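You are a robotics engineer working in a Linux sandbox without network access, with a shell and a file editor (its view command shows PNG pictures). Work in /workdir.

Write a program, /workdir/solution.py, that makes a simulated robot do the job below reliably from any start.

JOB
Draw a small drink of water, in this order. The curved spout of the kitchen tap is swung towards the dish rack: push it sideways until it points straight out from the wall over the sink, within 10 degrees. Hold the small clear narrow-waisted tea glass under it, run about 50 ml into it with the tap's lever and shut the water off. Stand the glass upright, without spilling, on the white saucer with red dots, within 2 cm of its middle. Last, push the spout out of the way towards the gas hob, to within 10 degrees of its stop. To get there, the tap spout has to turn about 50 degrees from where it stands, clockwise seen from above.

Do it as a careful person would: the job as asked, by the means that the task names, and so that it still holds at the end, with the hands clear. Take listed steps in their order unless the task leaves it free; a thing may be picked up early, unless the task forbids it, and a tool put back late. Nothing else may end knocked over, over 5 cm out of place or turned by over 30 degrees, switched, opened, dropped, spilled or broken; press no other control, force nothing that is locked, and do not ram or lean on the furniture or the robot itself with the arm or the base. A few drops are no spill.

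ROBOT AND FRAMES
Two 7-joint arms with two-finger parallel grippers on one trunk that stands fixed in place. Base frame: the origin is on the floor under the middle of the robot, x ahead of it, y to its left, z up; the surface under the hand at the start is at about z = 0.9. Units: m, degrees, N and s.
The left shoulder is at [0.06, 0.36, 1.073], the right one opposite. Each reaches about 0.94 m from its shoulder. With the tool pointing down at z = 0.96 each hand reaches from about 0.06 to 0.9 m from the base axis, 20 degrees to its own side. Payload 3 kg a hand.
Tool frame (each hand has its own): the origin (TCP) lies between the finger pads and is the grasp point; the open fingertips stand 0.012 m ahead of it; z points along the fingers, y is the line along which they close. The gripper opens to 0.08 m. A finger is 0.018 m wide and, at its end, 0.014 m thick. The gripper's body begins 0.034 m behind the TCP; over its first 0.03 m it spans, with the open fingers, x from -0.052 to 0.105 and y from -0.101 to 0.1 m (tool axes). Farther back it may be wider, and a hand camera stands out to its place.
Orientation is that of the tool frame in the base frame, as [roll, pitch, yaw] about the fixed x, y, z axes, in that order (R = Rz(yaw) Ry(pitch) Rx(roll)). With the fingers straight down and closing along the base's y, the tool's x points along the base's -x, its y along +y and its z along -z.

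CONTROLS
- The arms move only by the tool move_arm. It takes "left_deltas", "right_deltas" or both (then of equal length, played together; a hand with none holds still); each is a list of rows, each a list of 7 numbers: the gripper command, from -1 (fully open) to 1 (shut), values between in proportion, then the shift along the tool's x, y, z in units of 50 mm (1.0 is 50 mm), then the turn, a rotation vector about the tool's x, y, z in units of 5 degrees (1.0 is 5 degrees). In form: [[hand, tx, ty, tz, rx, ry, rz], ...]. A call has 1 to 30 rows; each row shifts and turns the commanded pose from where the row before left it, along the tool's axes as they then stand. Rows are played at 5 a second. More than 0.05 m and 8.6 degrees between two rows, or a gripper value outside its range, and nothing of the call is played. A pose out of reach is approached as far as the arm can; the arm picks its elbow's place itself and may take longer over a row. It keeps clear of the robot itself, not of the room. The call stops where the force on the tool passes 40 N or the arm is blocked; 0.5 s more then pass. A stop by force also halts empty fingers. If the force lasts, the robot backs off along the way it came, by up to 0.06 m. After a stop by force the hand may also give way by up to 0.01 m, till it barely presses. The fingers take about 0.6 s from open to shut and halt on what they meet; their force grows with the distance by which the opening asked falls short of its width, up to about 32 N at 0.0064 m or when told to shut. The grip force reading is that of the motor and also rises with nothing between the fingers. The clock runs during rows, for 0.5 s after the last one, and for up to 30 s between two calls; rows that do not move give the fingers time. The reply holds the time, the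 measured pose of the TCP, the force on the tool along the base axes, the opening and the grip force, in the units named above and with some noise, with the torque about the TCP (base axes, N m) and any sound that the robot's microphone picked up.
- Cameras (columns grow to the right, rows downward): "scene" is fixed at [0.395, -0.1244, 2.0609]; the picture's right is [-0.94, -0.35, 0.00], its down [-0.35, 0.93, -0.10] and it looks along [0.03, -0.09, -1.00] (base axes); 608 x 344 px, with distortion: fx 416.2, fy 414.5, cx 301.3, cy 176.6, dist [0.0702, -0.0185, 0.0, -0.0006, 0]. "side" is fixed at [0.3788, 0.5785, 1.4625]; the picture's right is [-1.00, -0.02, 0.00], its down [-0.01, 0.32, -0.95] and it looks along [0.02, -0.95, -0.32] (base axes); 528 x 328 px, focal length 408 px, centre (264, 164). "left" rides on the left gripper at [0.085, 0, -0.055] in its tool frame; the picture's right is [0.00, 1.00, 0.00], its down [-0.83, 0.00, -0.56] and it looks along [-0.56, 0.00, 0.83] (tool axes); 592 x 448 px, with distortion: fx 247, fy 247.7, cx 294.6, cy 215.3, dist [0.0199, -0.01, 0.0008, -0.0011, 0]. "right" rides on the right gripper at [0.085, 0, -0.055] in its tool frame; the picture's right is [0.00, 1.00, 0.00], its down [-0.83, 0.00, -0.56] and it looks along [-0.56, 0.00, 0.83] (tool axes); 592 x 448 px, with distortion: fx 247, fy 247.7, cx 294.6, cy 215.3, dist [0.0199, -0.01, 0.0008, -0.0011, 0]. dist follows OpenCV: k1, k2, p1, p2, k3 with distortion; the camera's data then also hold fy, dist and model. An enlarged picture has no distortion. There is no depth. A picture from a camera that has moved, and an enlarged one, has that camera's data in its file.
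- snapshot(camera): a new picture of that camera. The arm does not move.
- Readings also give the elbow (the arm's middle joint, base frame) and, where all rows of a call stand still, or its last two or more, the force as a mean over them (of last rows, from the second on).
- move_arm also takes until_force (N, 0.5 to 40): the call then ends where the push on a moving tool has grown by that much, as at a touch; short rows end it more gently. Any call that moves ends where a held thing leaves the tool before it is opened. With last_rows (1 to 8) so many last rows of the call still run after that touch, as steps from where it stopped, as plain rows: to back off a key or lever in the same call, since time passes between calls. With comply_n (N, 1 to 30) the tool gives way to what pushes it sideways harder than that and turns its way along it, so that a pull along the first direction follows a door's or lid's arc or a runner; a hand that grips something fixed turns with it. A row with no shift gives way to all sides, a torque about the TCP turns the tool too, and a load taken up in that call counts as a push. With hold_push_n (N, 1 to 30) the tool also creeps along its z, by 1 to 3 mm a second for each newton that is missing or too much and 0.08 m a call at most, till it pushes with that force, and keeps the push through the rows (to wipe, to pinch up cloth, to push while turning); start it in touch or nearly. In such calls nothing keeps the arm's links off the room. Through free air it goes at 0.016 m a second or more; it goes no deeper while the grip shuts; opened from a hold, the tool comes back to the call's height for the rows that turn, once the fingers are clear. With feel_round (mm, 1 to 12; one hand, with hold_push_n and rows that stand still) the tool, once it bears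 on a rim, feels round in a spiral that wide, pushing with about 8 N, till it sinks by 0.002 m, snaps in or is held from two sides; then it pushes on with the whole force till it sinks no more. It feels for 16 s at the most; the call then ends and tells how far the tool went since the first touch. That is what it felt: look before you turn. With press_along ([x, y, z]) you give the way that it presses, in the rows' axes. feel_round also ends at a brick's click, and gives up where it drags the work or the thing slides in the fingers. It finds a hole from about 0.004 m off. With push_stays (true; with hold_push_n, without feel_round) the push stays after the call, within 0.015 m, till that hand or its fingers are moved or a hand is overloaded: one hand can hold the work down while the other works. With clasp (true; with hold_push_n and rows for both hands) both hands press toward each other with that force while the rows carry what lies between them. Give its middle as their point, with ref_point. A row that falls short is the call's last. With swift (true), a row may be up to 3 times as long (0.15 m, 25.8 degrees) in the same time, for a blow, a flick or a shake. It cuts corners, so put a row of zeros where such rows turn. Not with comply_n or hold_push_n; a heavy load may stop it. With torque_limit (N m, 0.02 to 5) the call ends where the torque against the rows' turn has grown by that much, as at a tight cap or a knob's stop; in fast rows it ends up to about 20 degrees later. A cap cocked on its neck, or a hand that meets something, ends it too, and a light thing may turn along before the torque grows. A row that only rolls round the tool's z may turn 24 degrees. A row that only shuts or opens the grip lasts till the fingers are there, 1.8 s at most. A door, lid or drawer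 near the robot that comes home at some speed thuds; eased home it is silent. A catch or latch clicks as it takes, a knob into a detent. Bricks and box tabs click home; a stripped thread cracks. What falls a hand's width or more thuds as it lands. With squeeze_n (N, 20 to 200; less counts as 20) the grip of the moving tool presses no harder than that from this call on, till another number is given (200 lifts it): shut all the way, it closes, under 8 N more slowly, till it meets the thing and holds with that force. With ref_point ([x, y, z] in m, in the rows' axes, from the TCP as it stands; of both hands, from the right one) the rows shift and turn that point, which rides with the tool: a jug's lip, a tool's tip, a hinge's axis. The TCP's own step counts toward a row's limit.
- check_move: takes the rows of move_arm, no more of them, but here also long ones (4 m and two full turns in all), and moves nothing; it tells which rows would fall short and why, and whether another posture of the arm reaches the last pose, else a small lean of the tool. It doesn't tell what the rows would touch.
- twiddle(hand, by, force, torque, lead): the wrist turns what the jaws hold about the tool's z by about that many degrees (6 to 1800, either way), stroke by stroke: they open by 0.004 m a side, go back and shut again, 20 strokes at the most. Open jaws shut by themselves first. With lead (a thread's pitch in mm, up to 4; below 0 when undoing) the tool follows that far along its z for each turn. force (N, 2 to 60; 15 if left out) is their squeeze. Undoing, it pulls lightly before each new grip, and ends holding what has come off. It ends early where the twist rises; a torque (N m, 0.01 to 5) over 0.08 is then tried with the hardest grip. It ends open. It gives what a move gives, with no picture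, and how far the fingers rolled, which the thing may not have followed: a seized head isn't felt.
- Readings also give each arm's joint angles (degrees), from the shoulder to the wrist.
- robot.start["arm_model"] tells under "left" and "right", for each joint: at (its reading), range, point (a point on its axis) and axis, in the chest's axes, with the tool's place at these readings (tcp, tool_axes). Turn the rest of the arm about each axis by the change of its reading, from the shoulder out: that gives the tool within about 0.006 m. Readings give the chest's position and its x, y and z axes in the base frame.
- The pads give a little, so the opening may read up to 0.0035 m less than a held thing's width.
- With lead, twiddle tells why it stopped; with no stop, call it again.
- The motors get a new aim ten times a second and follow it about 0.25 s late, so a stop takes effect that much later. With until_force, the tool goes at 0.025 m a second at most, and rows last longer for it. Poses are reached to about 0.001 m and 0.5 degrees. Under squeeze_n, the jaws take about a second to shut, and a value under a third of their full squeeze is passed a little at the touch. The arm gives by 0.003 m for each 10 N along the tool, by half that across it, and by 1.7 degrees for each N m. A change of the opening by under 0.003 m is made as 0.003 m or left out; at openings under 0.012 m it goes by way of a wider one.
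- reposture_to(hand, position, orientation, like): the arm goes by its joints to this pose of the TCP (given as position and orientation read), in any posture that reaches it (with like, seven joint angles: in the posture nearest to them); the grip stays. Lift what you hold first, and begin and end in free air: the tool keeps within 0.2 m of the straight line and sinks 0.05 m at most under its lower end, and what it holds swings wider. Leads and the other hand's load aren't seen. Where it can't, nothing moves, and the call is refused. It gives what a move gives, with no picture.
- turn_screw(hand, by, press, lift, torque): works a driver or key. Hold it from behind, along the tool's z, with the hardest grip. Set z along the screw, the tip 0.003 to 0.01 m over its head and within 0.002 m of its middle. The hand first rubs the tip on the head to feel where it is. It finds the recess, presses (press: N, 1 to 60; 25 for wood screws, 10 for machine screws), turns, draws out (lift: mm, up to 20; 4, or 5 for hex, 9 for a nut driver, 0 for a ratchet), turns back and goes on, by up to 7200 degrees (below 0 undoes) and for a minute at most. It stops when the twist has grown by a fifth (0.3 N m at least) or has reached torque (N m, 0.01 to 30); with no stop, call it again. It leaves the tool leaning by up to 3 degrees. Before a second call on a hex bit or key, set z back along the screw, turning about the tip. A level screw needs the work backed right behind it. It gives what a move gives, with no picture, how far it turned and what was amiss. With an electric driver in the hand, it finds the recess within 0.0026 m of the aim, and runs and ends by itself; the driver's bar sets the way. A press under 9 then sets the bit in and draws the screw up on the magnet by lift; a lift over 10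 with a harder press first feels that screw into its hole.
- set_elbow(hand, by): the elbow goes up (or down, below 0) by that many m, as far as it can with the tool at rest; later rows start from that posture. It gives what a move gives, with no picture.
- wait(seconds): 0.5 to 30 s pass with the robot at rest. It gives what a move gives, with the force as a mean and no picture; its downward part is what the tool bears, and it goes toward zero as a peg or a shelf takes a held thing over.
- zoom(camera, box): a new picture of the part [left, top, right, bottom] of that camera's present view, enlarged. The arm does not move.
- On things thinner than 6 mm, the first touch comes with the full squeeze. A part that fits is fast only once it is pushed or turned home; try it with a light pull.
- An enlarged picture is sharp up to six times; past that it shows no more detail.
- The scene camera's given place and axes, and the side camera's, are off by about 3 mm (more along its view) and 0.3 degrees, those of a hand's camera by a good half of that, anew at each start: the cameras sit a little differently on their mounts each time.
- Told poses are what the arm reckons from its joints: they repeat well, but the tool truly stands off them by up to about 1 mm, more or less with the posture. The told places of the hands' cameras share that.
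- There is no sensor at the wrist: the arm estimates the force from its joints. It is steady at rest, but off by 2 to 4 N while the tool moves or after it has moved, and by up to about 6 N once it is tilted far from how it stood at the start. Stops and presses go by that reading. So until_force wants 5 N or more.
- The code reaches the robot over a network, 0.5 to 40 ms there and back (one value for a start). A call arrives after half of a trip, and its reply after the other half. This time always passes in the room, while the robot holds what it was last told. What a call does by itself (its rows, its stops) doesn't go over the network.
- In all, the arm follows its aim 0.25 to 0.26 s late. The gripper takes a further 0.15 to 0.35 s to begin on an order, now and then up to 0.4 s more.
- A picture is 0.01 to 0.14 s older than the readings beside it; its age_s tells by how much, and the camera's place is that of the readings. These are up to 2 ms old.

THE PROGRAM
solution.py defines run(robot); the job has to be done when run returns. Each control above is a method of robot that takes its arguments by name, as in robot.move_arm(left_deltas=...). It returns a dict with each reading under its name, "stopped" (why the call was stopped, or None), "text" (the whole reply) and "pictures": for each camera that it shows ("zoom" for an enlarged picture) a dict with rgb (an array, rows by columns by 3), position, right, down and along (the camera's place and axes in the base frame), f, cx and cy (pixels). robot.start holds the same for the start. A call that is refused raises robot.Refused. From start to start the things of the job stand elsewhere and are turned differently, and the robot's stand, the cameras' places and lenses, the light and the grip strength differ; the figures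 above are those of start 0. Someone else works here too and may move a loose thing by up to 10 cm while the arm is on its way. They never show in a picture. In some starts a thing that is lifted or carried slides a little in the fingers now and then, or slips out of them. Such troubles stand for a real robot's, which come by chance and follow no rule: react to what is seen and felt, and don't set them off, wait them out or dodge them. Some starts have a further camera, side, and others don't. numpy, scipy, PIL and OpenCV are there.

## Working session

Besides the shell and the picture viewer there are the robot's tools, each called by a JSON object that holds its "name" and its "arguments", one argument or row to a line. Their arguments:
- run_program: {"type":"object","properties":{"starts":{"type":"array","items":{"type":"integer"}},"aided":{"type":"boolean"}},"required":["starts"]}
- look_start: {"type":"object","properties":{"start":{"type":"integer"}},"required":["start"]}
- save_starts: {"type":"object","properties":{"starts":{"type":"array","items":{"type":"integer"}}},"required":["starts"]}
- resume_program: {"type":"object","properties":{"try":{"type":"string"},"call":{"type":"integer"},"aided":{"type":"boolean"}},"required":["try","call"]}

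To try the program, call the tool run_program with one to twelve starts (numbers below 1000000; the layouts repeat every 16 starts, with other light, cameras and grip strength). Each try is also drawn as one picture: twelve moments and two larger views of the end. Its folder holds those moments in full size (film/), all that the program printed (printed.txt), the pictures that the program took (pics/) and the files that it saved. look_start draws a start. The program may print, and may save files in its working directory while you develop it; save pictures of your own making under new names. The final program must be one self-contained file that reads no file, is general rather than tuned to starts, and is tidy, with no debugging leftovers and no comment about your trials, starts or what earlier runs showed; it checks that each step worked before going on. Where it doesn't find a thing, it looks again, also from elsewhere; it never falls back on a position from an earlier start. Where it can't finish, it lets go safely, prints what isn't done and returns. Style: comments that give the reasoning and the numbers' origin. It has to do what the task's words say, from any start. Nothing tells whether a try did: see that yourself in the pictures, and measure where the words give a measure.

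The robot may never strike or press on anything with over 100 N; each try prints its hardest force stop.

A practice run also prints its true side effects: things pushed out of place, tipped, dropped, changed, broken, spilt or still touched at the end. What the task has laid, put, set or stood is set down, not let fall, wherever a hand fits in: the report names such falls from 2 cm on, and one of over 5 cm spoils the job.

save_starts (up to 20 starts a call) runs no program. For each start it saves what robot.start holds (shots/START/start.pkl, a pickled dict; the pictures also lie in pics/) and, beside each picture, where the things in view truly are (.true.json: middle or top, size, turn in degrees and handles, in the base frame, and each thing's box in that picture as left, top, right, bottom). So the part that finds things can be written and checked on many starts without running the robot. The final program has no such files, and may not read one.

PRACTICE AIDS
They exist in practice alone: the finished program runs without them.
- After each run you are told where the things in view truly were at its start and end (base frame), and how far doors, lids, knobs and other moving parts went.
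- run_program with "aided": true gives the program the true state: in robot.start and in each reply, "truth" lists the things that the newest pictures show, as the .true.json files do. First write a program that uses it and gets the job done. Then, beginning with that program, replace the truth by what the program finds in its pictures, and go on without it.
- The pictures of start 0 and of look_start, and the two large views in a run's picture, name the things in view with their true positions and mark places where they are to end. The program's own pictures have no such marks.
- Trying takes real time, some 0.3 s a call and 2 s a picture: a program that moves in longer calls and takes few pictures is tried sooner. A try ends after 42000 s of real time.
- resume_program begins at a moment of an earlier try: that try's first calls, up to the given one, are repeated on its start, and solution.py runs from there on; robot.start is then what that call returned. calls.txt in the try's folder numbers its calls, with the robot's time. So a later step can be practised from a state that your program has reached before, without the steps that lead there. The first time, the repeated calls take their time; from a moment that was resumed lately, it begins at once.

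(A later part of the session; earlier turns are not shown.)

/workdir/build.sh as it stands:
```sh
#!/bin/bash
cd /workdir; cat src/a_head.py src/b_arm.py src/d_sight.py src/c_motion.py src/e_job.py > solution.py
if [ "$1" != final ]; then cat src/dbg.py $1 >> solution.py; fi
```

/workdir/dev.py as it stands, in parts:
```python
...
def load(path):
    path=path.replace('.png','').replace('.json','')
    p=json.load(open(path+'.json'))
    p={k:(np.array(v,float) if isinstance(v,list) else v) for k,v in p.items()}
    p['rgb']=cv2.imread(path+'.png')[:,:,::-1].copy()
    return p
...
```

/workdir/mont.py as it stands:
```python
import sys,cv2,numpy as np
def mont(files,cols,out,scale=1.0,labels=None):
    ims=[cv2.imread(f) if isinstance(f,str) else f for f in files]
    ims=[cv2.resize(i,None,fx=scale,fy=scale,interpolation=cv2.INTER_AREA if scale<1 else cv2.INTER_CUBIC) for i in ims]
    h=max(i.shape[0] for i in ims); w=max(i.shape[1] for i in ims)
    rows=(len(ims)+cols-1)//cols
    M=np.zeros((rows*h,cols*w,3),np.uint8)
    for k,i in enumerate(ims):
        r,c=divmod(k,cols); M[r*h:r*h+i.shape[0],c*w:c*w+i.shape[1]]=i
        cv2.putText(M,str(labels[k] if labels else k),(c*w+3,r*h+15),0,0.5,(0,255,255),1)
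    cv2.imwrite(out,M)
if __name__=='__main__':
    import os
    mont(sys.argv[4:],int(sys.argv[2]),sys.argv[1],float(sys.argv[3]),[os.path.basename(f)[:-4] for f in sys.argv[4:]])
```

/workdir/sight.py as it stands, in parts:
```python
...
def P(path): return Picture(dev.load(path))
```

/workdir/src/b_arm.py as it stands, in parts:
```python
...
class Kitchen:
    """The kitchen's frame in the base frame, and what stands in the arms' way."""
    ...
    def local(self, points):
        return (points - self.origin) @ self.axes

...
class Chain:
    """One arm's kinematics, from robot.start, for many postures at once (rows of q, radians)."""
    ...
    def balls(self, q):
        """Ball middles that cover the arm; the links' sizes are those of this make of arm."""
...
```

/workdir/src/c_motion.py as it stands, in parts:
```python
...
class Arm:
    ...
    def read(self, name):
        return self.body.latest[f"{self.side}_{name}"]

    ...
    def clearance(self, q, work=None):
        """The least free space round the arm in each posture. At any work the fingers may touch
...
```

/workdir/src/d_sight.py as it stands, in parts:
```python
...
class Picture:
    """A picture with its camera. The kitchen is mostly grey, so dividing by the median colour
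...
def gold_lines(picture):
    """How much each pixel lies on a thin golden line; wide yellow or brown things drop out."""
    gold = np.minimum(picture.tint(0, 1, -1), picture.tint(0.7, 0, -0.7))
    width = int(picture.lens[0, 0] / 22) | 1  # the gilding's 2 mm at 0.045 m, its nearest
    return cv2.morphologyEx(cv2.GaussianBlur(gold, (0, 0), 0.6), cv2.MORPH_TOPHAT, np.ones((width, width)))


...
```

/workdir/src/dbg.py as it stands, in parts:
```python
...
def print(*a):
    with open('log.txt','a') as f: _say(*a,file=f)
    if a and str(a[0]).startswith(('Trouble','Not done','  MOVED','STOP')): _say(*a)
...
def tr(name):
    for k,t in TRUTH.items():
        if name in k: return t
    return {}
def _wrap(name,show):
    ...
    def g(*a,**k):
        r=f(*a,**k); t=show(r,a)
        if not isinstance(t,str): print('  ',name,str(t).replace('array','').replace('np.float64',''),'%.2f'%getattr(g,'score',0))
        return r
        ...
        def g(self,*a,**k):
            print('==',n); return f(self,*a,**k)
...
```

View /workdir/runs/020_start8/film.png

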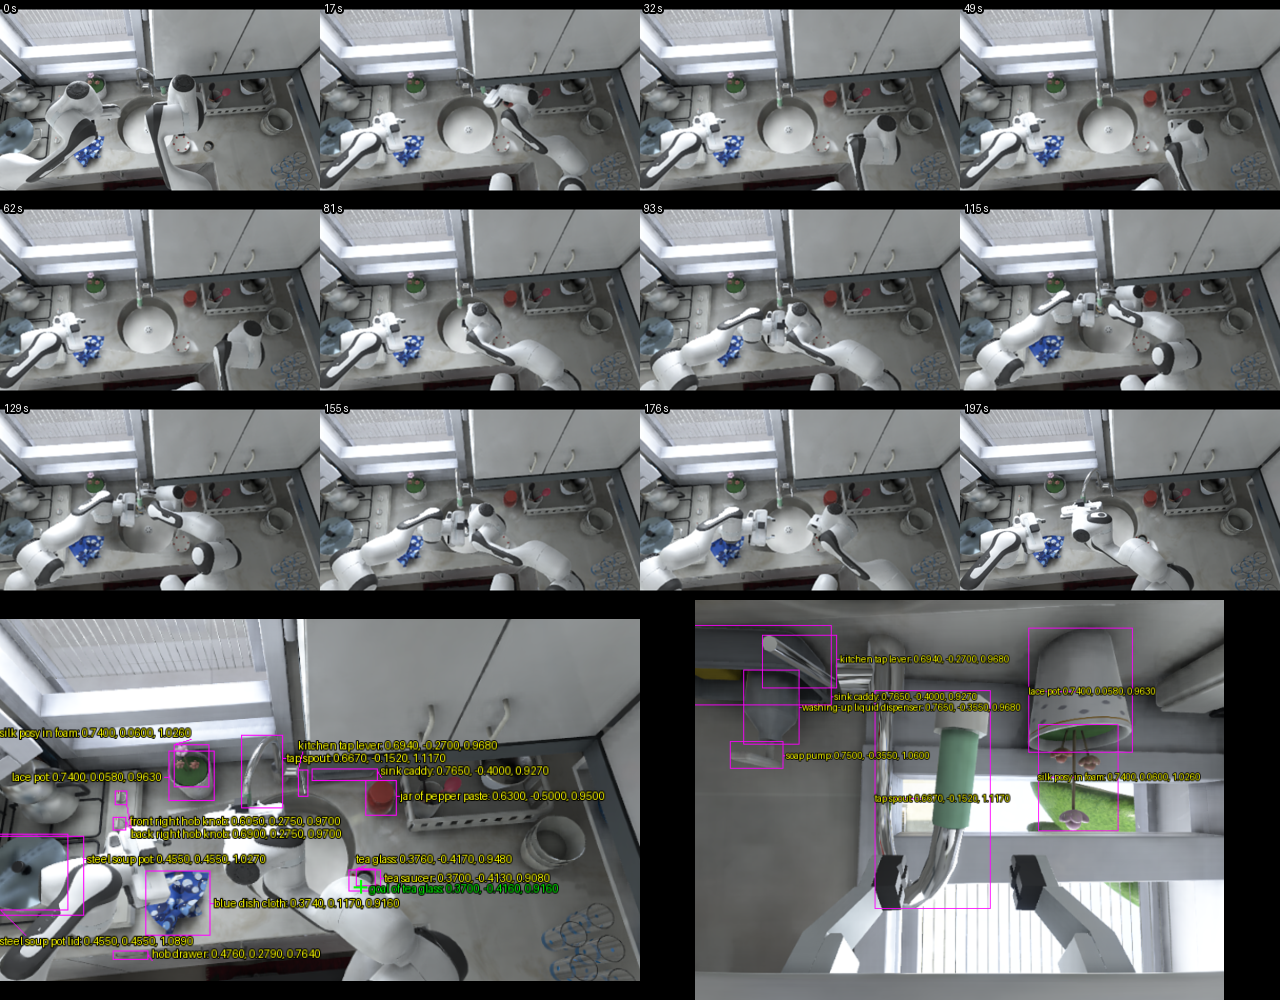

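```bash
cd /workdir && ls runs/020_start8/pics | head -30; cat sight.py; sed -n 20,40p runs/020_start8/calls.txt | cut -c1-100
```

```text
000_left.json
000_left.png
000_right.json
000_right.png
000_scene.json
000_scene.png
000_side.json
000_side.png
015_right.json
015_right.png
020_right.json
020_right.png
025_right.json
025_right.png
031_right.json
031_right.png
037_right.json
037_right.png
043_right.json
043_right.png
045_right.json
045_right.png
051_right.json
051_right.png
058_right.json
058_right.png
061_right.json
061_right.png
063_right.json
063_right.png
exec(open('/workdir/src/a_head.py').read()+open('/workdir/src/b_arm.py').read()+open('/workdir/src/d_sight.py').read())
import dev,pickle,glob,json,time
def P(path): return Picture(dev.load(path))
20 33.3 s snapshot
21 36.7 s reposture_to
22 38.3 s reposture_to
23 39.0 s move_arm
24 40.2 s move_arm
25 40.2 s snapshot
26 41.1 s move_arm
27 42.5 s reposture_to
28 43.8 s reposture_to
29 44.6 s move_arm
30 44.6 s snapshot
31 47.7 s reposture_to
32 49.0 s reposture_to
33 49.8 s move_arm
34 50.7 s move_arm
35 50.8 s snapshot
36 53.5 s move_arm
37 53.5 s snapshot
38 55.4 s move_arm
39 56.8 s reposture_to
40 58.1 s reposture_to
```

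```bash
cd /workdir && python3 mont.py v/m.png 2 1 runs/020_start8/pics/0{25,31,37,43}_right.png; cat runs/020_start8/pics/025_right.json | head -c 600
```

```text
{"position": [0.215, -0.5977, 1.2453], "right": [0.0028, 1.0, 0.0026], "down": [0.8302, -0.0037, 0.5574], "along": [0.5574, 0.0006, -0.8302], "f": 247.0, "cx": 294.6, "cy": 215.3, "fy": 247.7, "dist": [0.0199, -0.01, 0.0008, -0.0011, 0], "model": "radial", "age_s": 0.041}
```

View /workdir/v/m.png

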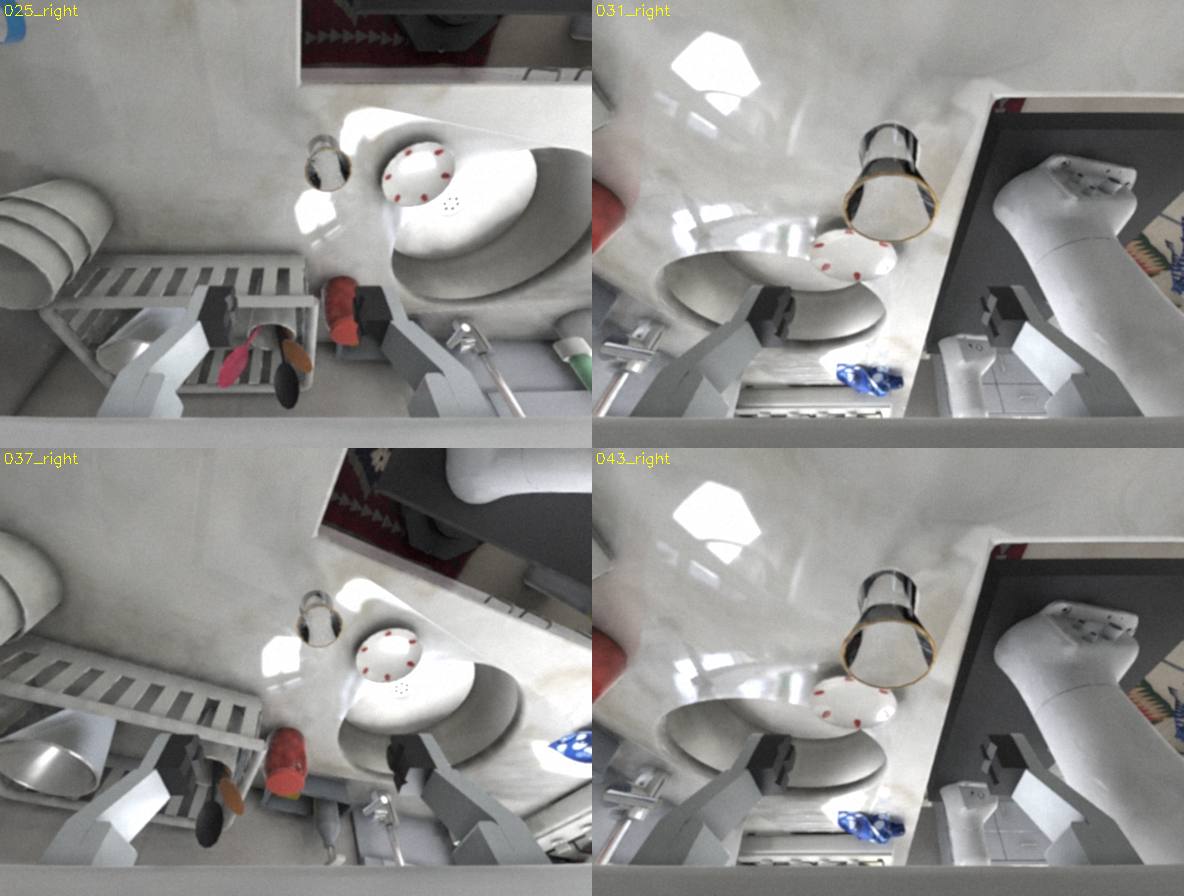

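```bash
cd /workdir && cat > t30.py <<'E'
from sight import *
out=[]
for n in ('031','043','058'):
    p=P(f'runs/020_start8/pics/{n}_right.png'); g=gold_lines(p)
    a=np.uint8(np.clip(p.rgb*130,0,255))[110:260,225:375,::-1]
    b=np.uint8(np.clip(g/0.24*255,0,255))[110:260,225:375]; b=np.dstack([b,b,b]); b[g[110:260,225:375]>0.12,0]=0
    out.append(np.vstack([cv2.resize(x,None,fx=2.6,fy=2.6,interpolation=cv2.INTER_NEAREST) for x in (a,b)]))
cv2.imwrite('v/m.png',np.hstack(out))
E
python3 t30.py
```

```text
(no output)
```

View /workdir/v/m.png

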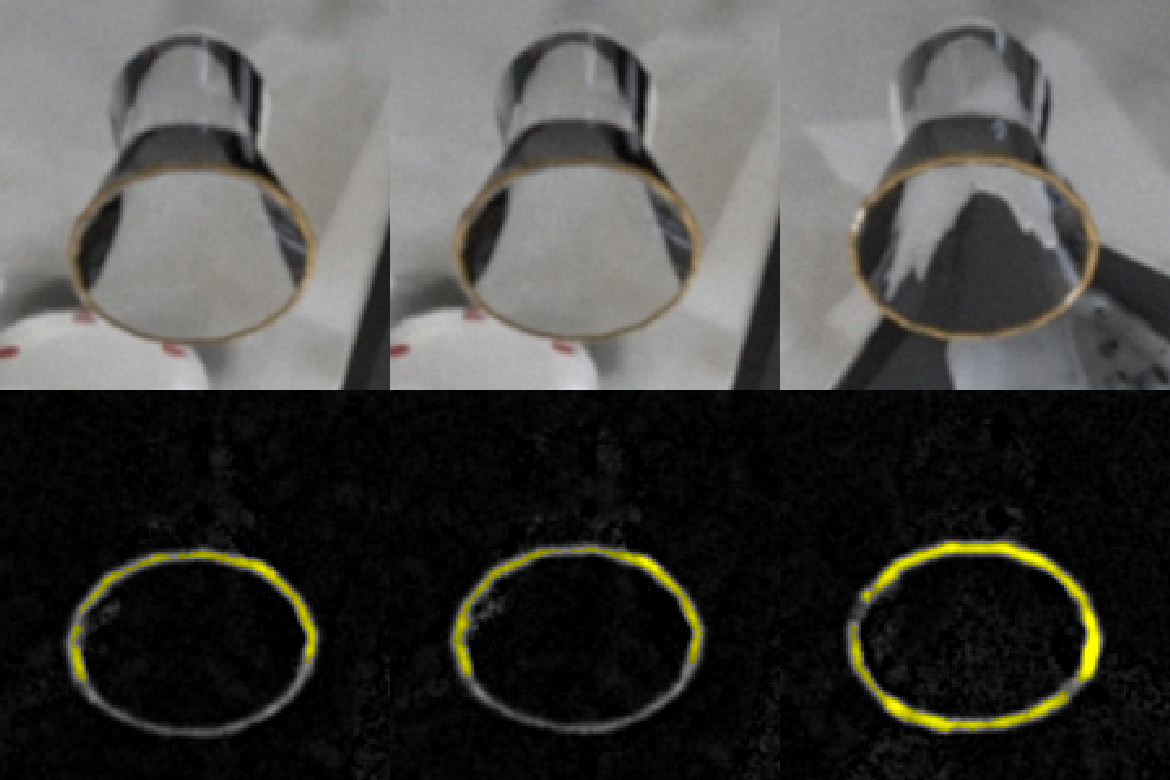

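```bash
cd /workdir && cat >> src/dbg.py <<'E'
import json as _json
_init=Picture.__init__
def _pinit(self,data):
    _init(self,data); self.key=[list(map(float,data['position'])),data.get('age_s')]
Picture.__init__=_pinit
def _rec(name):
    f=globals()[name]
    def g(p,*a):
        with open('sight.jsonl','a') as o:
            o.write(_json.dumps(dict(f=name,key=p.key,place=p.place.tolist(),args=[np.asarray(x).tolist() for x in a],t=NOW[0],glass=tr('tea glass'),saucer=tr('saucer'),lever=tr('lever').get('now')))+'\n')
        r=f(p,*a); return r
    globals()[name]=g
for _n in ('find_rim','fit_rim','find_saucer','unroll_glass'): _rec(_n)
E
python3 - <<'E'
s=open('/workdir/src/dbg.py').read()
s=s.replace("'%.2f'%getattr(g,'score',0))","'%.2f'%getattr(globals()[name],'score',0))")
open('/workdir/src/dbg.py','w').write(s)
E
./build.sh; python3 -c "import solution"; cat > t31.py <<'E'
from sight import *
for i in range(36):
    o=[]
    for f in sorted(glob.glob(f'shots/{i}/pics/*_right.png')+glob.glob(f'shots/{i}/pics/*_left.png')):
        g=gold_lines(P(f)); o.append(np.percentile(g,[50,90,99]).round(3))
    print(i,*o)
E
python3 t31.py; df -h /workdir | tail -1
```

```text
0 [0.003 0.007 0.041] [0.003 0.009 0.042]
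1 [0.005 0.012 0.091] [0.005 0.013 0.034]
2 [0.002 0.007 0.086] [0.003 0.008 0.044]
3 [0.004 0.01  0.085] [0.005 0.013 0.032]
4 [0.004 0.01  0.085] [0.003 0.008 0.022]
5 [0.004 0.011 0.068] [0.005 0.012 0.029]
6 [0.003 0.009 0.073] [0.007 0.016 0.056]
7 [0.005 0.014 0.076] [0.005 0.014 0.069]
8 [0.002 0.008 0.072] [0.006 0.015 0.076]
9 [0.007 0.017 0.071] [0.007 0.017 0.069]
10 [0.004 0.012 0.068] [0.003 0.008 0.034]
11 [0.008 0.018 0.063] [0.006 0.015 0.029]
12 [0.004 0.01  0.07 ] [0.005 0.012 0.03 ]
13 [0.004 0.011 0.078] [0.003 0.011 0.076]
14 [0.003 0.01  0.07 ] [0.003 0.008 0.026]
15 [0.007 0.019 0.074] [0.01  0.022 0.039]
16 [0.003 0.008 0.043] [0.006 0.015 0.039]
17 [0.007 0.018 0.071] [0.007 0.016 0.036]
18 [0.008 0.019 0.076] [0.007 0.016 0.057]
19 [0.003 0.011 0.072] [0.007 0.017 0.054]
20 [0.003 0.008 0.085] [0.008 0.019 0.045]
21 [0.003 0.011 0.069] [0.003 0.009 0.065]
22 [0.005 0.014 0.068] [0.008 0.019 0.054]
23 [0.007 0.02  0.076] [0.003 0.008 0.05 ]
24 [0.002 0.008 0.063] [0.003 0.009 0.068]
25 [0.004 0.011 0.067] [0.007 0.015 0.05 ]
26 [0.004 0.01  0.072] [0.004 0.012 0.068]
27 [0.006 0.014 0.091] [0.008 0.02  0.037]
28 [0.006 0.018 0.079] [0.006 0.014 0.03 ]
29 [0.008 0.019 0.076] [0.004 0.012 0.048]
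30 [0.007 0.021 0.077] [0.004 0.011 0.026]
31 [0.005 0.013 0.07 ] [0.007 0.016 0.046]
32 [0.005 0.013 0.09 ] [0.007 0.016 0.048]
33 [0.007 0.017 0.07 ] [0.008 0.018 0.034]
34 [0.004 0.01  0.082] [0.005 0.012 0.03 ]
35 [0.003 0.012 0.071] [0.004 0.011 0.058]
/dev/vda        252G  1.9G   80G   3% /
```

{"name": "run_program", "arguments": {
  "starts": [10,11,12,13,14,15],
  "aided": true
}}

```text
start 10: the program ran to its end; ended at 75 s after 58 calls; force stops 0; side effects: none; picture: runs/021_start10/film.png
truly, at the start (base frame, m): tap spout middle [0.688, -0.223, 1.117], turned to 50.0 degrees (shut -35.0, open 50.0); tea glass middle [0.365, -0.659, 0.943], turned -133.0 degrees; tea saucer middle [0.49, -0.473, 0.908], turned -90.0 degrees; glass wall cupboard door middle [0.528, -0.371, 1.754], turned to 0.0 degrees (shut 0.0, open 92.0); serving spoon middle [0.58, -0.571, 1.005], turned 119.0 degrees
truly, at the end (base frame, m): tap spout middle [0.654, -0.153, 1.117], turned to 1.8 degrees (shut -35.0, open 50.0); tea glass middle [0.365, -0.659, 0.943], turned -133.0 degrees; tea saucer middle [0.49, -0.473, 0.908], turned -90.0 degrees; serving spoon middle [0.58, -0.571, 1.005], turned 119.0 degrees; blue dish cloth middle [0.374, 0.167, 0.916], its own corners [[0.287, 0.197, 0.901], [0.335, 0.097, 0.902], [0.454, 0.079, 0.901], [0.414, 0.279, 0.924]], 51% lying open; serving spoon middle [0.602, -0.606, 1.003], turned -82.0 degrees; yoghurt tub middle [0.43, -0.902, 1.006], turned -90.0 degrees; cutlery cup middle [0.6, -0.585, 0.967], turned -90.0 degrees; yoghurt tub middle [0.43, -0.902, 0.972], turned -90.0 degrees; front left hob knob middle [0.435, 0.325, 0.97], turned to 0.0 degrees (shut 0.0, open 160.0);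 yoghurt tub middle [0.43, -0.902, 0.938], turned -90.0 degrees; hob spark button middle [0.355, 0.325, 0.964], slid to -0.0 (shut 0.0, open 0.003); back left hob knob middle [0.52, 0.325, 0.97], turned to 0.0 degrees (shut 0.0, open 160.0); serving spoon middle [0.624, -0.574, 1.009], turned 34.0 degrees; blue patterned glass middle [0.18, -0.87, 0.963], turned -133.0 degrees; front right hob knob middle [0.605, 0.325, 0.97], turned to 0.0 degrees (shut 0.0, open 160.0)
truly, parts that move: tap spout turns from -35 (shut) to 50 (open) degrees: 50 at the start, 1.8 to 50 on the way, 1.8 at the end; glass wall cupboard door turns from 0 (shut) to 92 (open) degrees: 0 at the start, 0 to 0 on the way, 0 at the end; front left hob knob turns from 0 (shut) to 160 (open) degrees: 0 at the start, 0 to 0 on the way, 0 at the end; hob spark button slides from 0 (shut) to 3 (open) mm: -0 at the start, -0 to -0 on the way, -0 at the end; back left hob knob turns from 0 (shut) to 160 (open) degrees: 0 at the start, 0 to 0 on the way, 0 at the end; front right hob knob turns from 0 (shut) to 160 (open) degrees: 0 at the start, 0 to 0 on the way, 0 at the end; back right hob knob turns from 0 (shut) to 160 (open) degrees: 0 at the start, 0 to 0 on the way, 0 at the end; hob drawer slides from 0 (shut) to 379 (open) mm: 0 at the start, 0 to 0 on the way, 0 at the end
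Not done: fill the glass and stand it on the saucer; push the spout towards the hob. Reason: the glass can't be gripped.

start 11: the program ran to its end; ended at 13 s after 8 calls; force stops 1, the hardest at 96 N; side effects: none; picture: runs/021_start11/film.png
truly, at the start (base frame, m): tap spout middle [0.638, -0.223, 1.117], turned to 50.0 degrees (shut -35.0, open 50.0); tea glass middle [0.29, -0.704, 0.943], turned 71.0 degrees; tea saucer middle [0.376, -0.46, 0.908], turned -67.0 degrees; serving spoon middle [0.53, -0.571, 1.005], turned 119.0 degrees; serving spoon middle [0.574, -0.574, 1.009], turned 34.0 degrees; serving spoon middle [0.552, -0.606, 1.003], turned -82.0 degrees; cutlery cup middle [0.55, -0.585, 0.967], turned -90.0 degrees; jar of pepper paste middle [0.58, -0.45, 0.95], turned -94.0 degrees; glass wall cupboard door middle [0.478, -0.371, 1.754], turned to 0.0 degrees (shut 0.0, open 92.0)
truly, at the end (base frame, m): tap spout middle [0.638, -0.223, 1.117], turned to 50.0 degrees (shut -35.0, open 50.0); tea glass middle [0.29, -0.704, 0.943], turned 71.0 degrees; tea saucer middle [0.376, -0.46, 0.908], turned -67.0 degrees; blue dish cloth middle [0.324, 0.167, 0.916], its own corners [[0.237, 0.197, 0.901], [0.285, 0.097, 0.902], [0.404, 0.079, 0.901], [0.364, 0.279, 0.924]], 51% lying open; serving spoon middle [0.53, -0.571, 1.005], turned 119.0 degrees; front left hob knob middle [0.385, 0.325, 0.97], turned to 0.0 degrees (shut 0.0, open 160.0); serving spoon middle [0.574, -0.574, 1.009], turned 34.0 degrees; back left hob knob middle [0.47, 0.325, 0.97], turned to 0.0 degrees (shut 0.0, open 160.0); hob spark button middle [0.305, 0.325, 0.964], slid to -0.0 (shut 0.0, open 0.003); serving spoon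 middle [0.552, -0.606, 1.003], turned -82.0 degrees; front right hob knob middle [0.555, 0.325, 0.97], turned to 0.0 degrees (shut 0.0, open 160.0); cutlery cup middle [0.55, -0.585, 0.967], turned -90.0 degrees; silk posy in foam middle [0.69, 0.11, 1.026], turned -90.0 degrees; lace pot middle [0.69, 0.108, 0.963], turned -90.0 degrees; jar of pepper paste middle [0.58, -0.45, 0.95], turned -94.0 degrees; back right hob knob middle [0.64, 0.325, 0.97], turned to 0.0 degrees (shut 0.0, open 160.0)
truly, parts that move: tap spout turns from -35 (shut) to 50 (open) degrees: 50 at the start, 50 to 50 on the way, 50 at the end; glass wall cupboard door turns from 0 (shut) to 92 (open) degrees: 0 at the start, 0 to 0 on the way, 0 at the end; front left hob knob turns from 0 (shut) to 160 (open) degrees: 0 at the start, 0 to 0 on the way, 0 at the end; hob spark button slides from 0 (shut) to 3 (open) mm: -0 at the start, -0 to -0 on the way, -0 at the end; back left hob knob turns from 0 (shut) to 160 (open) degrees: 0 at the start, 0 to 0 on the way, 0 at the end; front right hob knob turns from 0 (shut) to 160 (open) degrees: 0 at the start, 0 to 0 on the way, 0 at the end; back right hob knob turns from 0 (shut) to 160 (open) degrees: 0 at the start, 0 to 0 on the way, 0 at the end
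STOP #8 stopped (right hand): the force on the tool passed its limit at 96 N (the readings are from after the stop); the commanded pose is now the measured one []
Not done: swing the spout over the sink; fill the glass and stand it on the saucer; push the spout towards the hob. Reason: the right arm was stopped (stopped (right hand): the force on the tool passed its limit at 96 N (the readings are from after the stop); the commanded pose is now the measured one).

start 12: the program ran to its end; ended at 170 s after 127 calls; force stops 0; side effects: none; picture: runs/021_start12/film.png
truly, at the start (base frame, m): tap spout middle [0.788, -0.174, 1.117], turned to 50.0 degrees (shut -35.0, open 50.0); tea glass middle [0.538, -0.584, 0.943], turned -141.0 degrees; tea saucer middle [0.492, -0.417, 0.908], turned -150.0 degrees; serving spoon middle [0.68, -0.521, 1.005], turned 119.0 degrees; serving spoon middle [0.723, -0.524, 1.009], turned 34.0 degrees; serving spoon middle [0.701, -0.556, 1.003], turned -82.0 degrees; glass wall cupboard door middle [0.628, -0.321, 1.754], turned to 0.0 degrees (shut 0.0, open 92.0); blue dish cloth middle [0.474, 0.217, 0.916], its own corners [[0.387, 0.247, 0.901], [0.435, 0.147, 0.902], [0.554, 0.129, 0.901], [0.514, 0.329, 0.924]], 51% lying open
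truly, at the end (base frame, m): tap spout middle [0.766, -0.054, 1.117], turned to -28.9 degrees (shut -35.0, open 50.0); tea glass middle [0.496, -0.417, 0.948], turned -41.0 degrees; tea saucer middle [0.492, -0.417, 0.908], turned -150.0 degrees; blue dish cloth middle [0.474, 0.217, 0.916], its own corners [[0.387, 0.247, 0.901], [0.435, 0.147, 0.902], [0.554, 0.129, 0.901], [0.514, 0.329, 0.924]], 51% lying open; kitchen tap lever middle [0.794, -0.171, 0.968], turned to 0.0 degrees (shut 0.0, open 48.0); silk posy in foam middle [0.84, 0.16, 1.026], turned -90.0 degrees; lace pot middle [0.84, 0.158, 0.963], turned -90.0 degrees; soap pump middle [0.85, -0.255, 1.06], slid to -0.0 (shut 0.0, open 0.014); washing-up liquid dispenser middle [0.865, -0.255, 0.968], turned -90.0 degrees; sink caddy middle [0.865, -0.3, 0.927], turned -90.0 degrees; jar of pepper paste middle [0.73, -0.4, 0.95], turned -94.0 degrees
truly, parts that move: tap spout turns from -35 (shut) to 50 (open) degrees: 50 at the start, -28.9 to 50 on the way, -28.9 at the end; glass wall cupboard door turns from 0 (shut) to 92 (open) degrees: 0 at the start, 0 to 0 on the way, 0 at the end; hob spark button slides from 0 (shut) to 3 (open) mm: -0 at the start, -0 to -0 on the way, -0 at the end; front left hob knob turns from 0 (shut) to 160 (open) degrees: 0 at the start, 0 to 0 on the way, 0 at the end; back left hob knob turns from 0 (shut) to 160 (open) degrees: 0 at the start, 0 to 0 on the way, 0 at the end; front right hob knob turns from 0 (shut) to 160 (open) degrees: 0 at the start, 0 to 0 on the way, 0 at the end; back right hob knob turns from 0 (shut) to 160 (open) degrees: 0 at the start, 0 to 0 on the way, 0 at the end; soap pump slides from 0 (shut) to 14 (open) mm: -0 at the start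, -0 to -0 on the way, -0 at the end

start 13: the program ran to its end; ended at 173 s after 134 calls; force stops 0; side effects: none; picture: runs/021_start13/film.png
truly, at the start (base frame, m): tap spout middle [0.738, -0.224, 1.117], turned to 50.0 degrees (shut -35.0, open 50.0); tea glass middle [0.478, -0.438, 0.943], turned 112.0 degrees; tea saucer middle [0.409, -0.67, 0.908], turned 21.0 degrees; glass wall cupboard door middle [0.578, -0.371, 1.754], turned to 0.0 degrees (shut 0.0, open 92.0); blue dish cloth middle [0.424, 0.167, 0.916], its own corners [[0.337, 0.197, 0.901], [0.385, 0.097, 0.902], [0.504, 0.079, 0.901], [0.464, 0.279, 0.924]], 51% lying open
truly, at the end (base frame, m): tap spout middle [0.715, -0.105, 1.117], turned to -28.2 degrees (shut -35.0, open 50.0); tea glass middle [0.407, -0.672, 0.948], turned 142.0 degrees; tea saucer middle [0.409, -0.67, 0.908], turned 21.0 degrees; blue dish cloth middle [0.424, 0.167, 0.916], its own corners [[0.337, 0.197, 0.901], [0.385, 0.097, 0.902], [0.504, 0.079, 0.901], [0.464, 0.279, 0.924]], 51% lying open; kitchen tap lever middle [0.744, -0.221, 0.967], turned to -0.0 degrees (shut 0.0, open 48.0); hob spark button middle [0.405, 0.325, 0.964], slid to -0.0 (shut 0.0, open 0.003); silk posy in foam middle [0.79, 0.11, 1.026], turned -90.0 degrees; front right hob knob middle [0.655, 0.325, 0.97], turned to 0.0 degrees (shut 0.0, open 160.0); soap pump middle [0.8, -0.305, 1.06], slid to -0.0 (shut 0.0, open 0.014); lace pot middle [0.79, 0.108, 0.963], turned -90.0 degrees; back right hob knob middle [0.74, 0.325, 0.97], turned to 0.0 degrees (shut 0.0, open 160.0); washing-up liquid dispenser middle [0.815, -0.305, 0.968], turned -90.0 degrees; steel soup pot lid middle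 [0.505, 0.505, 1.089], turned -90.0 degrees; steel soup pot middle [0.505, 0.505, 1.027], turned -90.0 degrees; sink caddy middle [0.815, -0.35, 0.927], turned -90.0 degrees; jar of pepper paste middle [0.68, -0.45, 0.95], turned -94.0 degrees
truly, parts that move: tap spout turns from -35 (shut) to 50 (open) degrees: 50 at the start, -28.2 to 50 on the way, -28.2 at the end; glass wall cupboard door turns from 0 (shut) to 92 (open) degrees: 0 at the start, 0 to 0 on the way, 0 at the end; front left hob knob turns from 0 (shut) to 160 (open) degrees: 0 at the start, 0 to 0 on the way, 0 at the end; hob spark button slides from 0 (shut) to 3 (open) mm: -0 at the start, -0 to -0 on the way, -0 at the end; back left hob knob turns from 0 (shut) to 160 (open) degrees: 0 at the start, 0 to 0 on the way, 0 at the end; front right hob knob turns from 0 (shut) to 160 (open) degrees: 0 at the start, 0 to 0 on the way, 0 at the end; kitchen tap lever turns from 0 (shut) to 48 (open) degrees: -0 at the start, -0 to 4 on the way, -0 at the end; back right hob knob turns from 0 (shut) to 160 (open) degrees: 0 at the start, 0 to 0 on the way, 0 at the end

start 14: the program ran to its end; ended at 171 s after 125 calls; force stops 0; side effects: none; picture: runs/021_start14/film.png
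truly, at the start (base frame, m): tap spout middle [0.788, -0.174, 1.117], turned to 50.0 degrees (shut -35.0, open 50.0); tea glass middle [0.426, -0.524, 0.943], turned -36.0 degrees; tea saucer middle [0.41, -0.278, 0.908], turned -141.0 degrees; serving spoon middle [0.68, -0.521, 1.005], turned 119.0 degrees; serving spoon middle [0.723, -0.524, 1.009], turned 34.0 degrees; serving spoon middle [0.701, -0.556, 1.003], turned -82.0 degrees; blue dish cloth middle [0.474, 0.217, 0.916], its own corners [[0.387, 0.247, 0.901], [0.435, 0.147, 0.902], [0.554, 0.129, 0.901], [0.514, 0.329, 0.924]], 51% lying open
truly, at the end (base frame, m): tap spout middle [0.766, -0.054, 1.117], turned to -29.0 degrees (shut -35.0, open 50.0); tea glass middle [0.413, -0.276, 0.948], turned 82.0 degrees; tea saucer middle [0.41, -0.278, 0.908], turned -141.0 degrees; blue dish cloth middle [0.474, 0.217, 0.916], its own corners [[0.387, 0.247, 0.901], [0.435, 0.147, 0.902], [0.554, 0.129, 0.901], [0.514, 0.329, 0.924]], 51% lying open; kitchen tap lever middle [0.794, -0.171, 0.967], turned to -0.0 degrees (shut 0.0, open 48.0); silk posy in foam middle [0.84, 0.16, 1.026], turned -90.0 degrees; lace pot middle [0.84, 0.158, 0.963], turned -90.0 degrees; soap pump middle [0.85, -0.255, 1.06], slid to -0.0 (shut 0.0, open 0.014); back right hob knob middle [0.79, 0.375, 0.97], turned to 0.0 degrees (shut 0.0, open 160.0); washing-up liquid dispenser middle [0.865, -0.255, 0.968], turned -90.0 degrees; sink caddy middle [0.865, -0.3, 0.927], turned -90.0 degrees; jar of pepper paste middle [0.73, -0.4, 0.95], turned -94.0 degrees
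truly, parts that move: tap spout turns from -35 (shut) to 50 (open) degrees: 50 at the start, -29 to 50 on the way, -29 at the end; hob spark button slides from 0 (shut) to 3 (open) mm: -0 at the start, -0 to -0 on the way, -0 at the end; front left hob knob turns from 0 (shut) to 160 (open) degrees: 0 at the start, 0 to 0 on the way, 0 at the end; back left hob knob turns from 0 (shut) to 160 (open) degrees: 0 at the start, 0 to 0 on the way, 0 at the end; front right hob knob turns from 0 (shut) to 160 (open) degrees: 0 at the start, 0 to 0 on the way, 0 at the end; back right hob knob turns from 0 (shut) to 160 (open) degrees: 0 at the start, 0 to 0 on the way, 0 at the end; glass wall cupboard door turns from 0 (shut) to 92 (open) degrees: 0 at the start, 0 to 0 on the way, 0 at the end; soap pump slides from 0 (shut) to 14 (open) mm: -0 at the start, -0 to -0 on the way, -0 at the end

start 15: the program ran to its end; ended at 179 s after 138 calls; force stops 0; side effects: none; picture: runs/021_start15/film.png
truly, at the start (base frame, m): tap spout middle [0.638, -0.223, 1.117], turned to 50.0 degrees (shut -35.0, open 50.0); tea glass middle [0.202, -0.568, 0.943], turned 64.0 degrees; tea saucer middle [0.386, -0.415, 0.908], turned 126.0 degrees; serving spoon middle [0.53, -0.571, 1.005], turned 119.0 degrees; glass wall cupboard door middle [0.478, -0.371, 1.754], turned to 0.0 degrees (shut 0.0, open 92.0); serving spoon middle [0.574, -0.574, 1.009], turned 34.0 degrees; serving spoon middle [0.552, -0.606, 1.003], turned -82.0 degrees; corner wall cupboard door middle [0.478, -0.662, 1.754], turned to 0.0 degrees (shut 0.0, open 92.0)
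truly, at the end (base frame, m): tap spout middle [0.616, -0.103, 1.117], turned to -29.1 degrees (shut -35.0, open 50.0); tea glass middle [0.39, -0.417, 0.948], turned 64.0 degrees; tea saucer middle [0.386, -0.415, 0.908], turned 126.0 degrees; blue dish cloth middle [0.324, 0.167, 0.916], its own corners [[0.237, 0.197, 0.901], [0.285, 0.097, 0.902], [0.404, 0.079, 0.901], [0.364, 0.279, 0.924]], 51% lying open; kitchen tap lever middle [0.644, -0.22, 0.967], turned to -0.0 degrees (shut 0.0, open 48.0); silk posy in foam middle [0.69, 0.11, 1.026], turned -90.0 degrees; front right hob knob middle [0.555, 0.325, 0.97], turned to 0.0 degrees (shut 0.0, open 160.0); lace pot middle [0.69, 0.108, 0.963], turned -90.0 degrees; soap pump middle [0.7, -0.305, 1.06], slid to -0.0 (shut 0.0, open 0.014); back right hob knob middle [0.64, 0.325, 0.97], turned to 0.0 degrees (shut 0.0, open 160.0); washing-up liquid dispenser middle [0.715, -0.305, 0.968], turned -90.0 degrees; sink caddy middle [0.715, -0.35, 0.927], turned -90.0 degrees; jar of pepper paste middle [0.58, -0.45, 0.95], turned -94.0 degrees
truly, parts that move: tap spout turns from -35 (shut) to 50 (open) degrees: 50 at the start, -29.1 to 50 on the way, -29.1 at the end; glass wall cupboard door turns from 0 (shut) to 92 (open) degrees: 0 at the start, 0 to 0 on the way, 0 at the end; corner wall cupboard door turns from 0 (shut) to 92 (open) degrees: 0 at the start, 0 to 0 on the way, 0 at the end; front left hob knob turns from 0 (shut) to 160 (open) degrees: 0 at the start, 0 to 0 on the way, 0 at the end; hob spark button slides from 0 (shut) to 3 (open) mm: -0 at the start, -0 to -0 on the way, -0 at the end; back left hob knob turns from 0 (shut) to 160 (open) degrees: 0 at the start, 0 to 0 on the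 way, 0 at the end; front right hob knob turns from 0 (shut) to 160 (open) degrees: 0 at the start, 0 to 0 on the way, 0 at the end; back right hob knob turns from 0 (shut) to 160 (open) degrees: 0 at the start, 0 to 0 on the way, 0 at the end
```

```bash
cd /workdir && cat runs/021_start11/log.txt | cut -c1-230; echo; grep -v repo runs/021_start10/log.txt | sed -n '/== pick_glass/,$p' | cut -c1-170| sed -e "s/ q \[[^]]*\]//" | head -24; ls runs/021_start11/film runs/021_start11/pics
```

```text
== find_kitchen
   find_sink [ 0.4668 -0.1812] 0.00
   find_yaw -2.5579538487363607e-12 0.00
   find_spout ((50.25), None) 0.00
   find_spout ((48.5), None) 0.00
== park_left
#1 2.1 repo l [0.3273, -0.0008, 1.3564] F [0.2, -2.4, 2.6] w 0.08 0.1 q [24, -13, 17, 90, 20, 107, 11] dq 0.5 ([0.29, -0.704, 0.943], 0)  
#2 3.8 repo l [0.3283, 0.0165, 1.2897] F [-0.1, 0.0, 0.4] w 0.08 0.0 q [9, -22, 21, 110, 40, 100, -32] dq 0.9 ([0.29, -0.704, 0.943], 0)  
#3 5.5 repo l [0.3493, 0.0498, 1.2197] F [1.8, -1.5, 0.8] w 0.08 0.0 q [-4, -30, 24, 131, 58, 93, -74] dq 0.1 ([0.29, -0.704, 0.943], 0)  
#4 7.2 repo l [0.382, 0.1176, 1.1401] F [0.7, -1.6, -0.2] w 0.08 0.0 q [-15, -39, 24, 152, 76, 84, -116] dq 3.2 ([0.29, -0.704, 0.943], 0)  
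#5 7.9 move l [0.3828, 0.1177, 1.1404] F [-0.6, -1.0, -0.1] w 0.08 0.0 q [-15, -38, 24, 152, 76, 84, -115]  ([0.29, -0.704, 0.943], 0)  
== swing_spout
#6 9.2 move r [0.4037, -0.5383, 1.3455] F [1.6, -0.2, 0.5] w 0.0501 0.1 q [-19, -25, -6, 104, -3, 102, -25]  ([0.29, -0.704, 0.943], 0)  
#7 11.7 repo r [0.3926, -0.5468, 1.326] F [-1.6, -0.2, -2.0] w 0.0501 0.0 q [12, -43, -25, 119, -21, 88, -30] dq 1.7 ([0.29, -0.704, 0.943], 0)  
#8 13.2 repo r [0.4304, -0.5285, 1.2707] F [-9.0, 3.8, -4.8] w 0.0501 0.0 q [32, -55, -37, 130, -33, 76, -32] dq 14.4 ([0.29, -0.704, 0.943], 0) stopped (right hand): the force on the tool passed its limit at 96 N (the readings ar
STOP #8 stopped (right hand): the force on the tool passed its limit at 96 N (the readings are from after the stop); the commanded pose is now the measured one []
Not done: swing the spout over the sink; fill the glass and stand it on the saucer; push the spout towards the hob. Reason: the right arm was stopped (stopped (right hand): the force on the tool passed its limit at 96 N (the readi

== pick_glass
#20 33.8 move r [0.299, -0.5504, 1.1911] F [-0.7, 0.7, 0.8] w 0.05 0.1  ([0.365, -0.659, 0.943], 0)  
   find_rim (([ 0.3647, -0.6577,  0.986 ]), 'err', ([-0.3,  1.3,  0.5])) 0.39
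#23 38.2 move r [0.3643, -0.658, 1.0483] F [-0.5, 1.8, 1.6] w 0.05 0.0  ([0.365, -0.659, 0.943], 0)  
#24 39.5 move r [0.3643, -0.6581, 1.0483] F [-0.5, 1.8, 1.6] w 0.08 0.0  ([0.365, -0.659, 0.943], 0)  
   fit_rim None 0.48
#26 40.3 move r [0.3643, -0.658, 1.0483] F [-0.5, 1.7, 1.7] w 0.08 0.0  ([0.365, -0.659, 0.943], 0)  
#28 42.8 move r [0.2979, -0.5508, 1.1899] F [0.8, 1.0, 1.4] w 0.08 0.0  ([0.365, -0.659, 0.943], 0)  
   find_rim (([ 0.3647, -0.6577,  0.986 ]), 'err', ([-0.3,  1.3,  0.5])) 0.40
#31 47.3 move r [0.3642, -0.658, 1.0487] F [-1.1, 0.0, 1.5] w 0.08 0.0  ([0.365, -0.659, 0.943], 0)  
#32 48.2 move r [0.3645, -0.6577, 1.0483] F [-1.1, 0.3, 1.7] w 0.08 0.0  ([0.365, -0.659, 0.943], 0)  
   fit_rim None 0.49
#34 49.0 move r [0.3645, -0.6577, 1.0483] F [-1.0, 0.3, 1.5] w 0.08 0.1  ([0.365, -0.659, 0.943], 0)  
#36 51.4 move r [0.2982, -0.5503, 1.1903] F [0.0, 1.2, 1.3] w 0.08 0.0  ([0.365, -0.659, 0.943], 0)  
   find_rim (([ 0.3647, -0.6577,  0.986 ]), 'err', ([-0.3,  1.3,  0.5])) 0.40
#39 55.8 move r [0.3637, -0.6582, 1.0473] F [0.5, 1.4, 1.9] w 0.08 0.0  ([0.365, -0.659, 0.943], 0)  
#40 56.7 move r [0.3639, -0.658, 1.0474] F [0.8, 1.2, 1.6] w 0.08 0.0  ([0.365, -0.659, 0.943], 0)  
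   fit_rim None 0.50
#42 57.5 move r [0.3639, -0.658, 1.0474] F [0.8, 1.2, 1.6] w 0.08 0.0  ([0.365, -0.659, 0.943], 0)  
#44 59.9 move r [0.2981, -0.5507, 1.1894] F [0.8, 1.4, 1.5] w 0.08 0.0  ([0.365, -0.659, 0.943], 0)  
   find_rim (([ 0.3647, -0.6577,  0.986 ]), 'err', ([-0.3,  1.3,  0.5])) 0.44
#47 64.3 move r [0.3643, -0.6574, 1.0486] F [-0.8, 0.7, 1.9] w 0.08 0.1  ([0.365, -0.659, 0.943], 0)  
#48 65.2 move r [0.3644, -0.6575, 1.0485] F [-0.7, 0.9, 1.8] w 0.08 0.1  ([0.365, -0.659, 0.943], 0)  
   fit_rim None 0.43
runs/021_start11/film:
00_0s.png
01_0s.png
02_5s.png
03_5s.png
04_5s.png
05_5s.png
06_12s.png
07_12s.png
08_12s.png
09_12s.png
10_13s.png
11_13s.png

runs/021_start11/pics:
000_left.json
000_left.png
000_right.json
000_right.png
000_scene.json
000_scene.png
000_side.json
000_side.png
```

View /workdir/runs/021_start11/film.png

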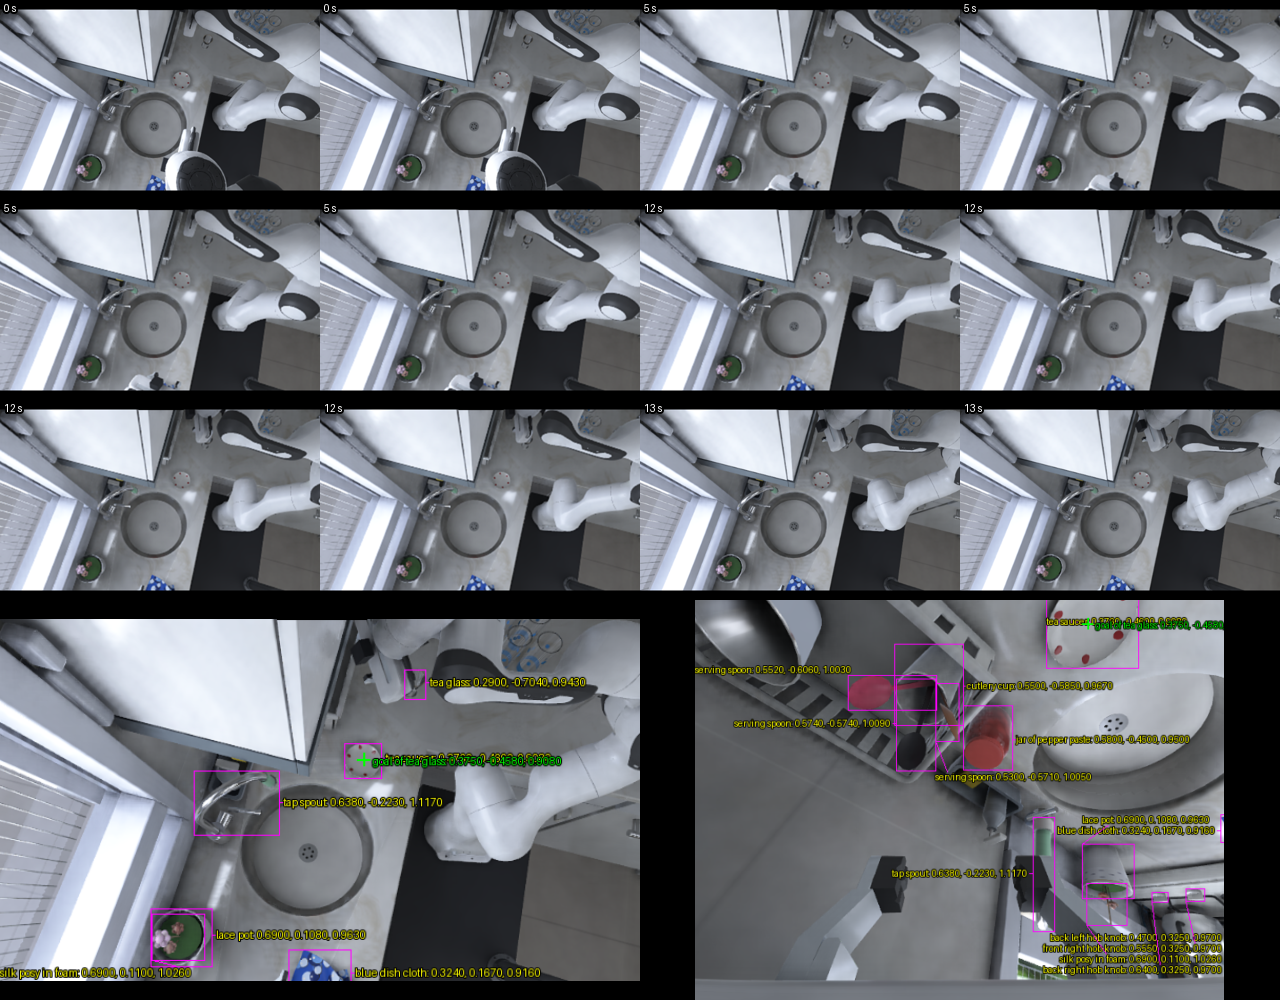

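```bash
cd /workdir && cat > t32.py <<'E'
from sight import *
st=pickle.load(open('shots/11/start.pkl','rb')); c=Chain(st,'right'); k=Kitchen((0.7023,-0.1522),0); k.spout_angle=50
qs=np.radians([[-19, -25, -6, 104, -3, 102, -25],[12, -43, -25, 119, -21, 88, -30],[32, -55, -37, 130, -33, 76, -32]])
for a,b in zip(qs,qs[1:]):
  for s in np.linspace(0,1,5):
    q=a+s*(b-a); B=c.balls(q[None])[0]; f=k.clearance(B[:c.MOVING],c.RADII[:c.MOVING],False); i=f.argmin(); print(round(s,2),i,f[i].round(4),B[i].round(3),k.local(B[i]).round(3),c.RADII[i])
p=P('shots/11/pics/000_side.png'); 
print(p.place,p.axes)
for f in glob.glob('shots/11/pics/*.true.json'):
    for t in json.load(open(f))['things']:
        if 'cupboard' in t['name']: print({a:b for a,b in t.items() if a!='box'})
E
python3 t32.py; python3 mont.py v/m.png 2 1.1 runs/021_start11/pics/000_side.png runs/021_start11/film/11_13s.png
```

```text
0.0 16 -0.017 [ 0.441 -0.542  1.396] [-0.261 -0.39   1.396] 0.018
0.25 16 -0.0046 [ 0.429 -0.537  1.4  ] [-0.273 -0.385  1.4  ] 0.018
0.5 16 0.0052 [ 0.419 -0.535  1.4  ] [-0.283 -0.383  1.4  ] 0.018
0.75 16 0.0111 [ 0.413 -0.534  1.395] [-0.289 -0.382  1.395] 0.018
1.0 16 0.0122 [ 0.412 -0.533  1.384] [-0.29  -0.381  1.384] 0.018
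0.0 16 0.0122 [ 0.412 -0.533  1.384] [-0.29  -0.381  1.384] 0.018
0.25 4 0.0065 [ 0.412 -0.616  1.38 ] [-0.29  -0.464  1.38 ] 0.024
0.5 5 -0.0024 [ 0.417 -0.61   1.392] [-0.286 -0.457  1.392] 0.028
0.75 5 -0.0135 [ 0.429 -0.602  1.379] [-0.273 -0.45   1.379] 0.028
1.0 5 -0.0063 [ 0.444 -0.591  1.363] [-0.259 -0.439  1.363] 0.028
[0.2084 0.3882 1.6333] [[-0.9188 -0.3948  0.    ]
 [-0.2166  0.5041 -0.8361]
 [ 0.3301 -0.7681 -0.5486]]
{'name': 'glass wall cupboard door', 'centre': [0.478, -0.371, 1.754], 'handles': [[0.442, -0.445, 1.555]], 'moves': 'turns', 'axis': [0.0, 0.0, -1.0], 'pivot': [0.47, -0.234, 0.0], 'now': 0.0, 'shut_open': [0.0, 92.0]}
{'name': 'glass wall cupboard door', 'centre': [0.478, -0.371, 1.754], 'handles': [[0.442, -0.445, 1.555]], 'moves': 'turns', 'axis': [0.0, 0.0, -1.0], 'pivot': [0.47, -0.234, 0.0], 'now': 0.0, 'shut_open': [0.0, 92.0]}
{'name': 'glass wall cupboard door', 'centre': [0.478, -0.371, 1.754], 'handles': [[0.442, -0.445, 1.555]], 'moves': 'turns', 'axis': [0.0, 0.0, -1.0], 'pivot': [0.47, -0.234, 0.0], 'now': 0.0, 'shut_open': [0.0, 92.0]}
{'name': 'glass wall cupboard door', 'centre': [0.478, -0.371, 1.754], 'handles': [[0.442, -0.445, 1.555]], 'moves': 'turns', 'axis': [0.0, 0.0, -1.0], 'pivot': [0.47, -0.234, 0.0], 'now': 0.0, 'shut_open': [0.0, 92.0]}
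```

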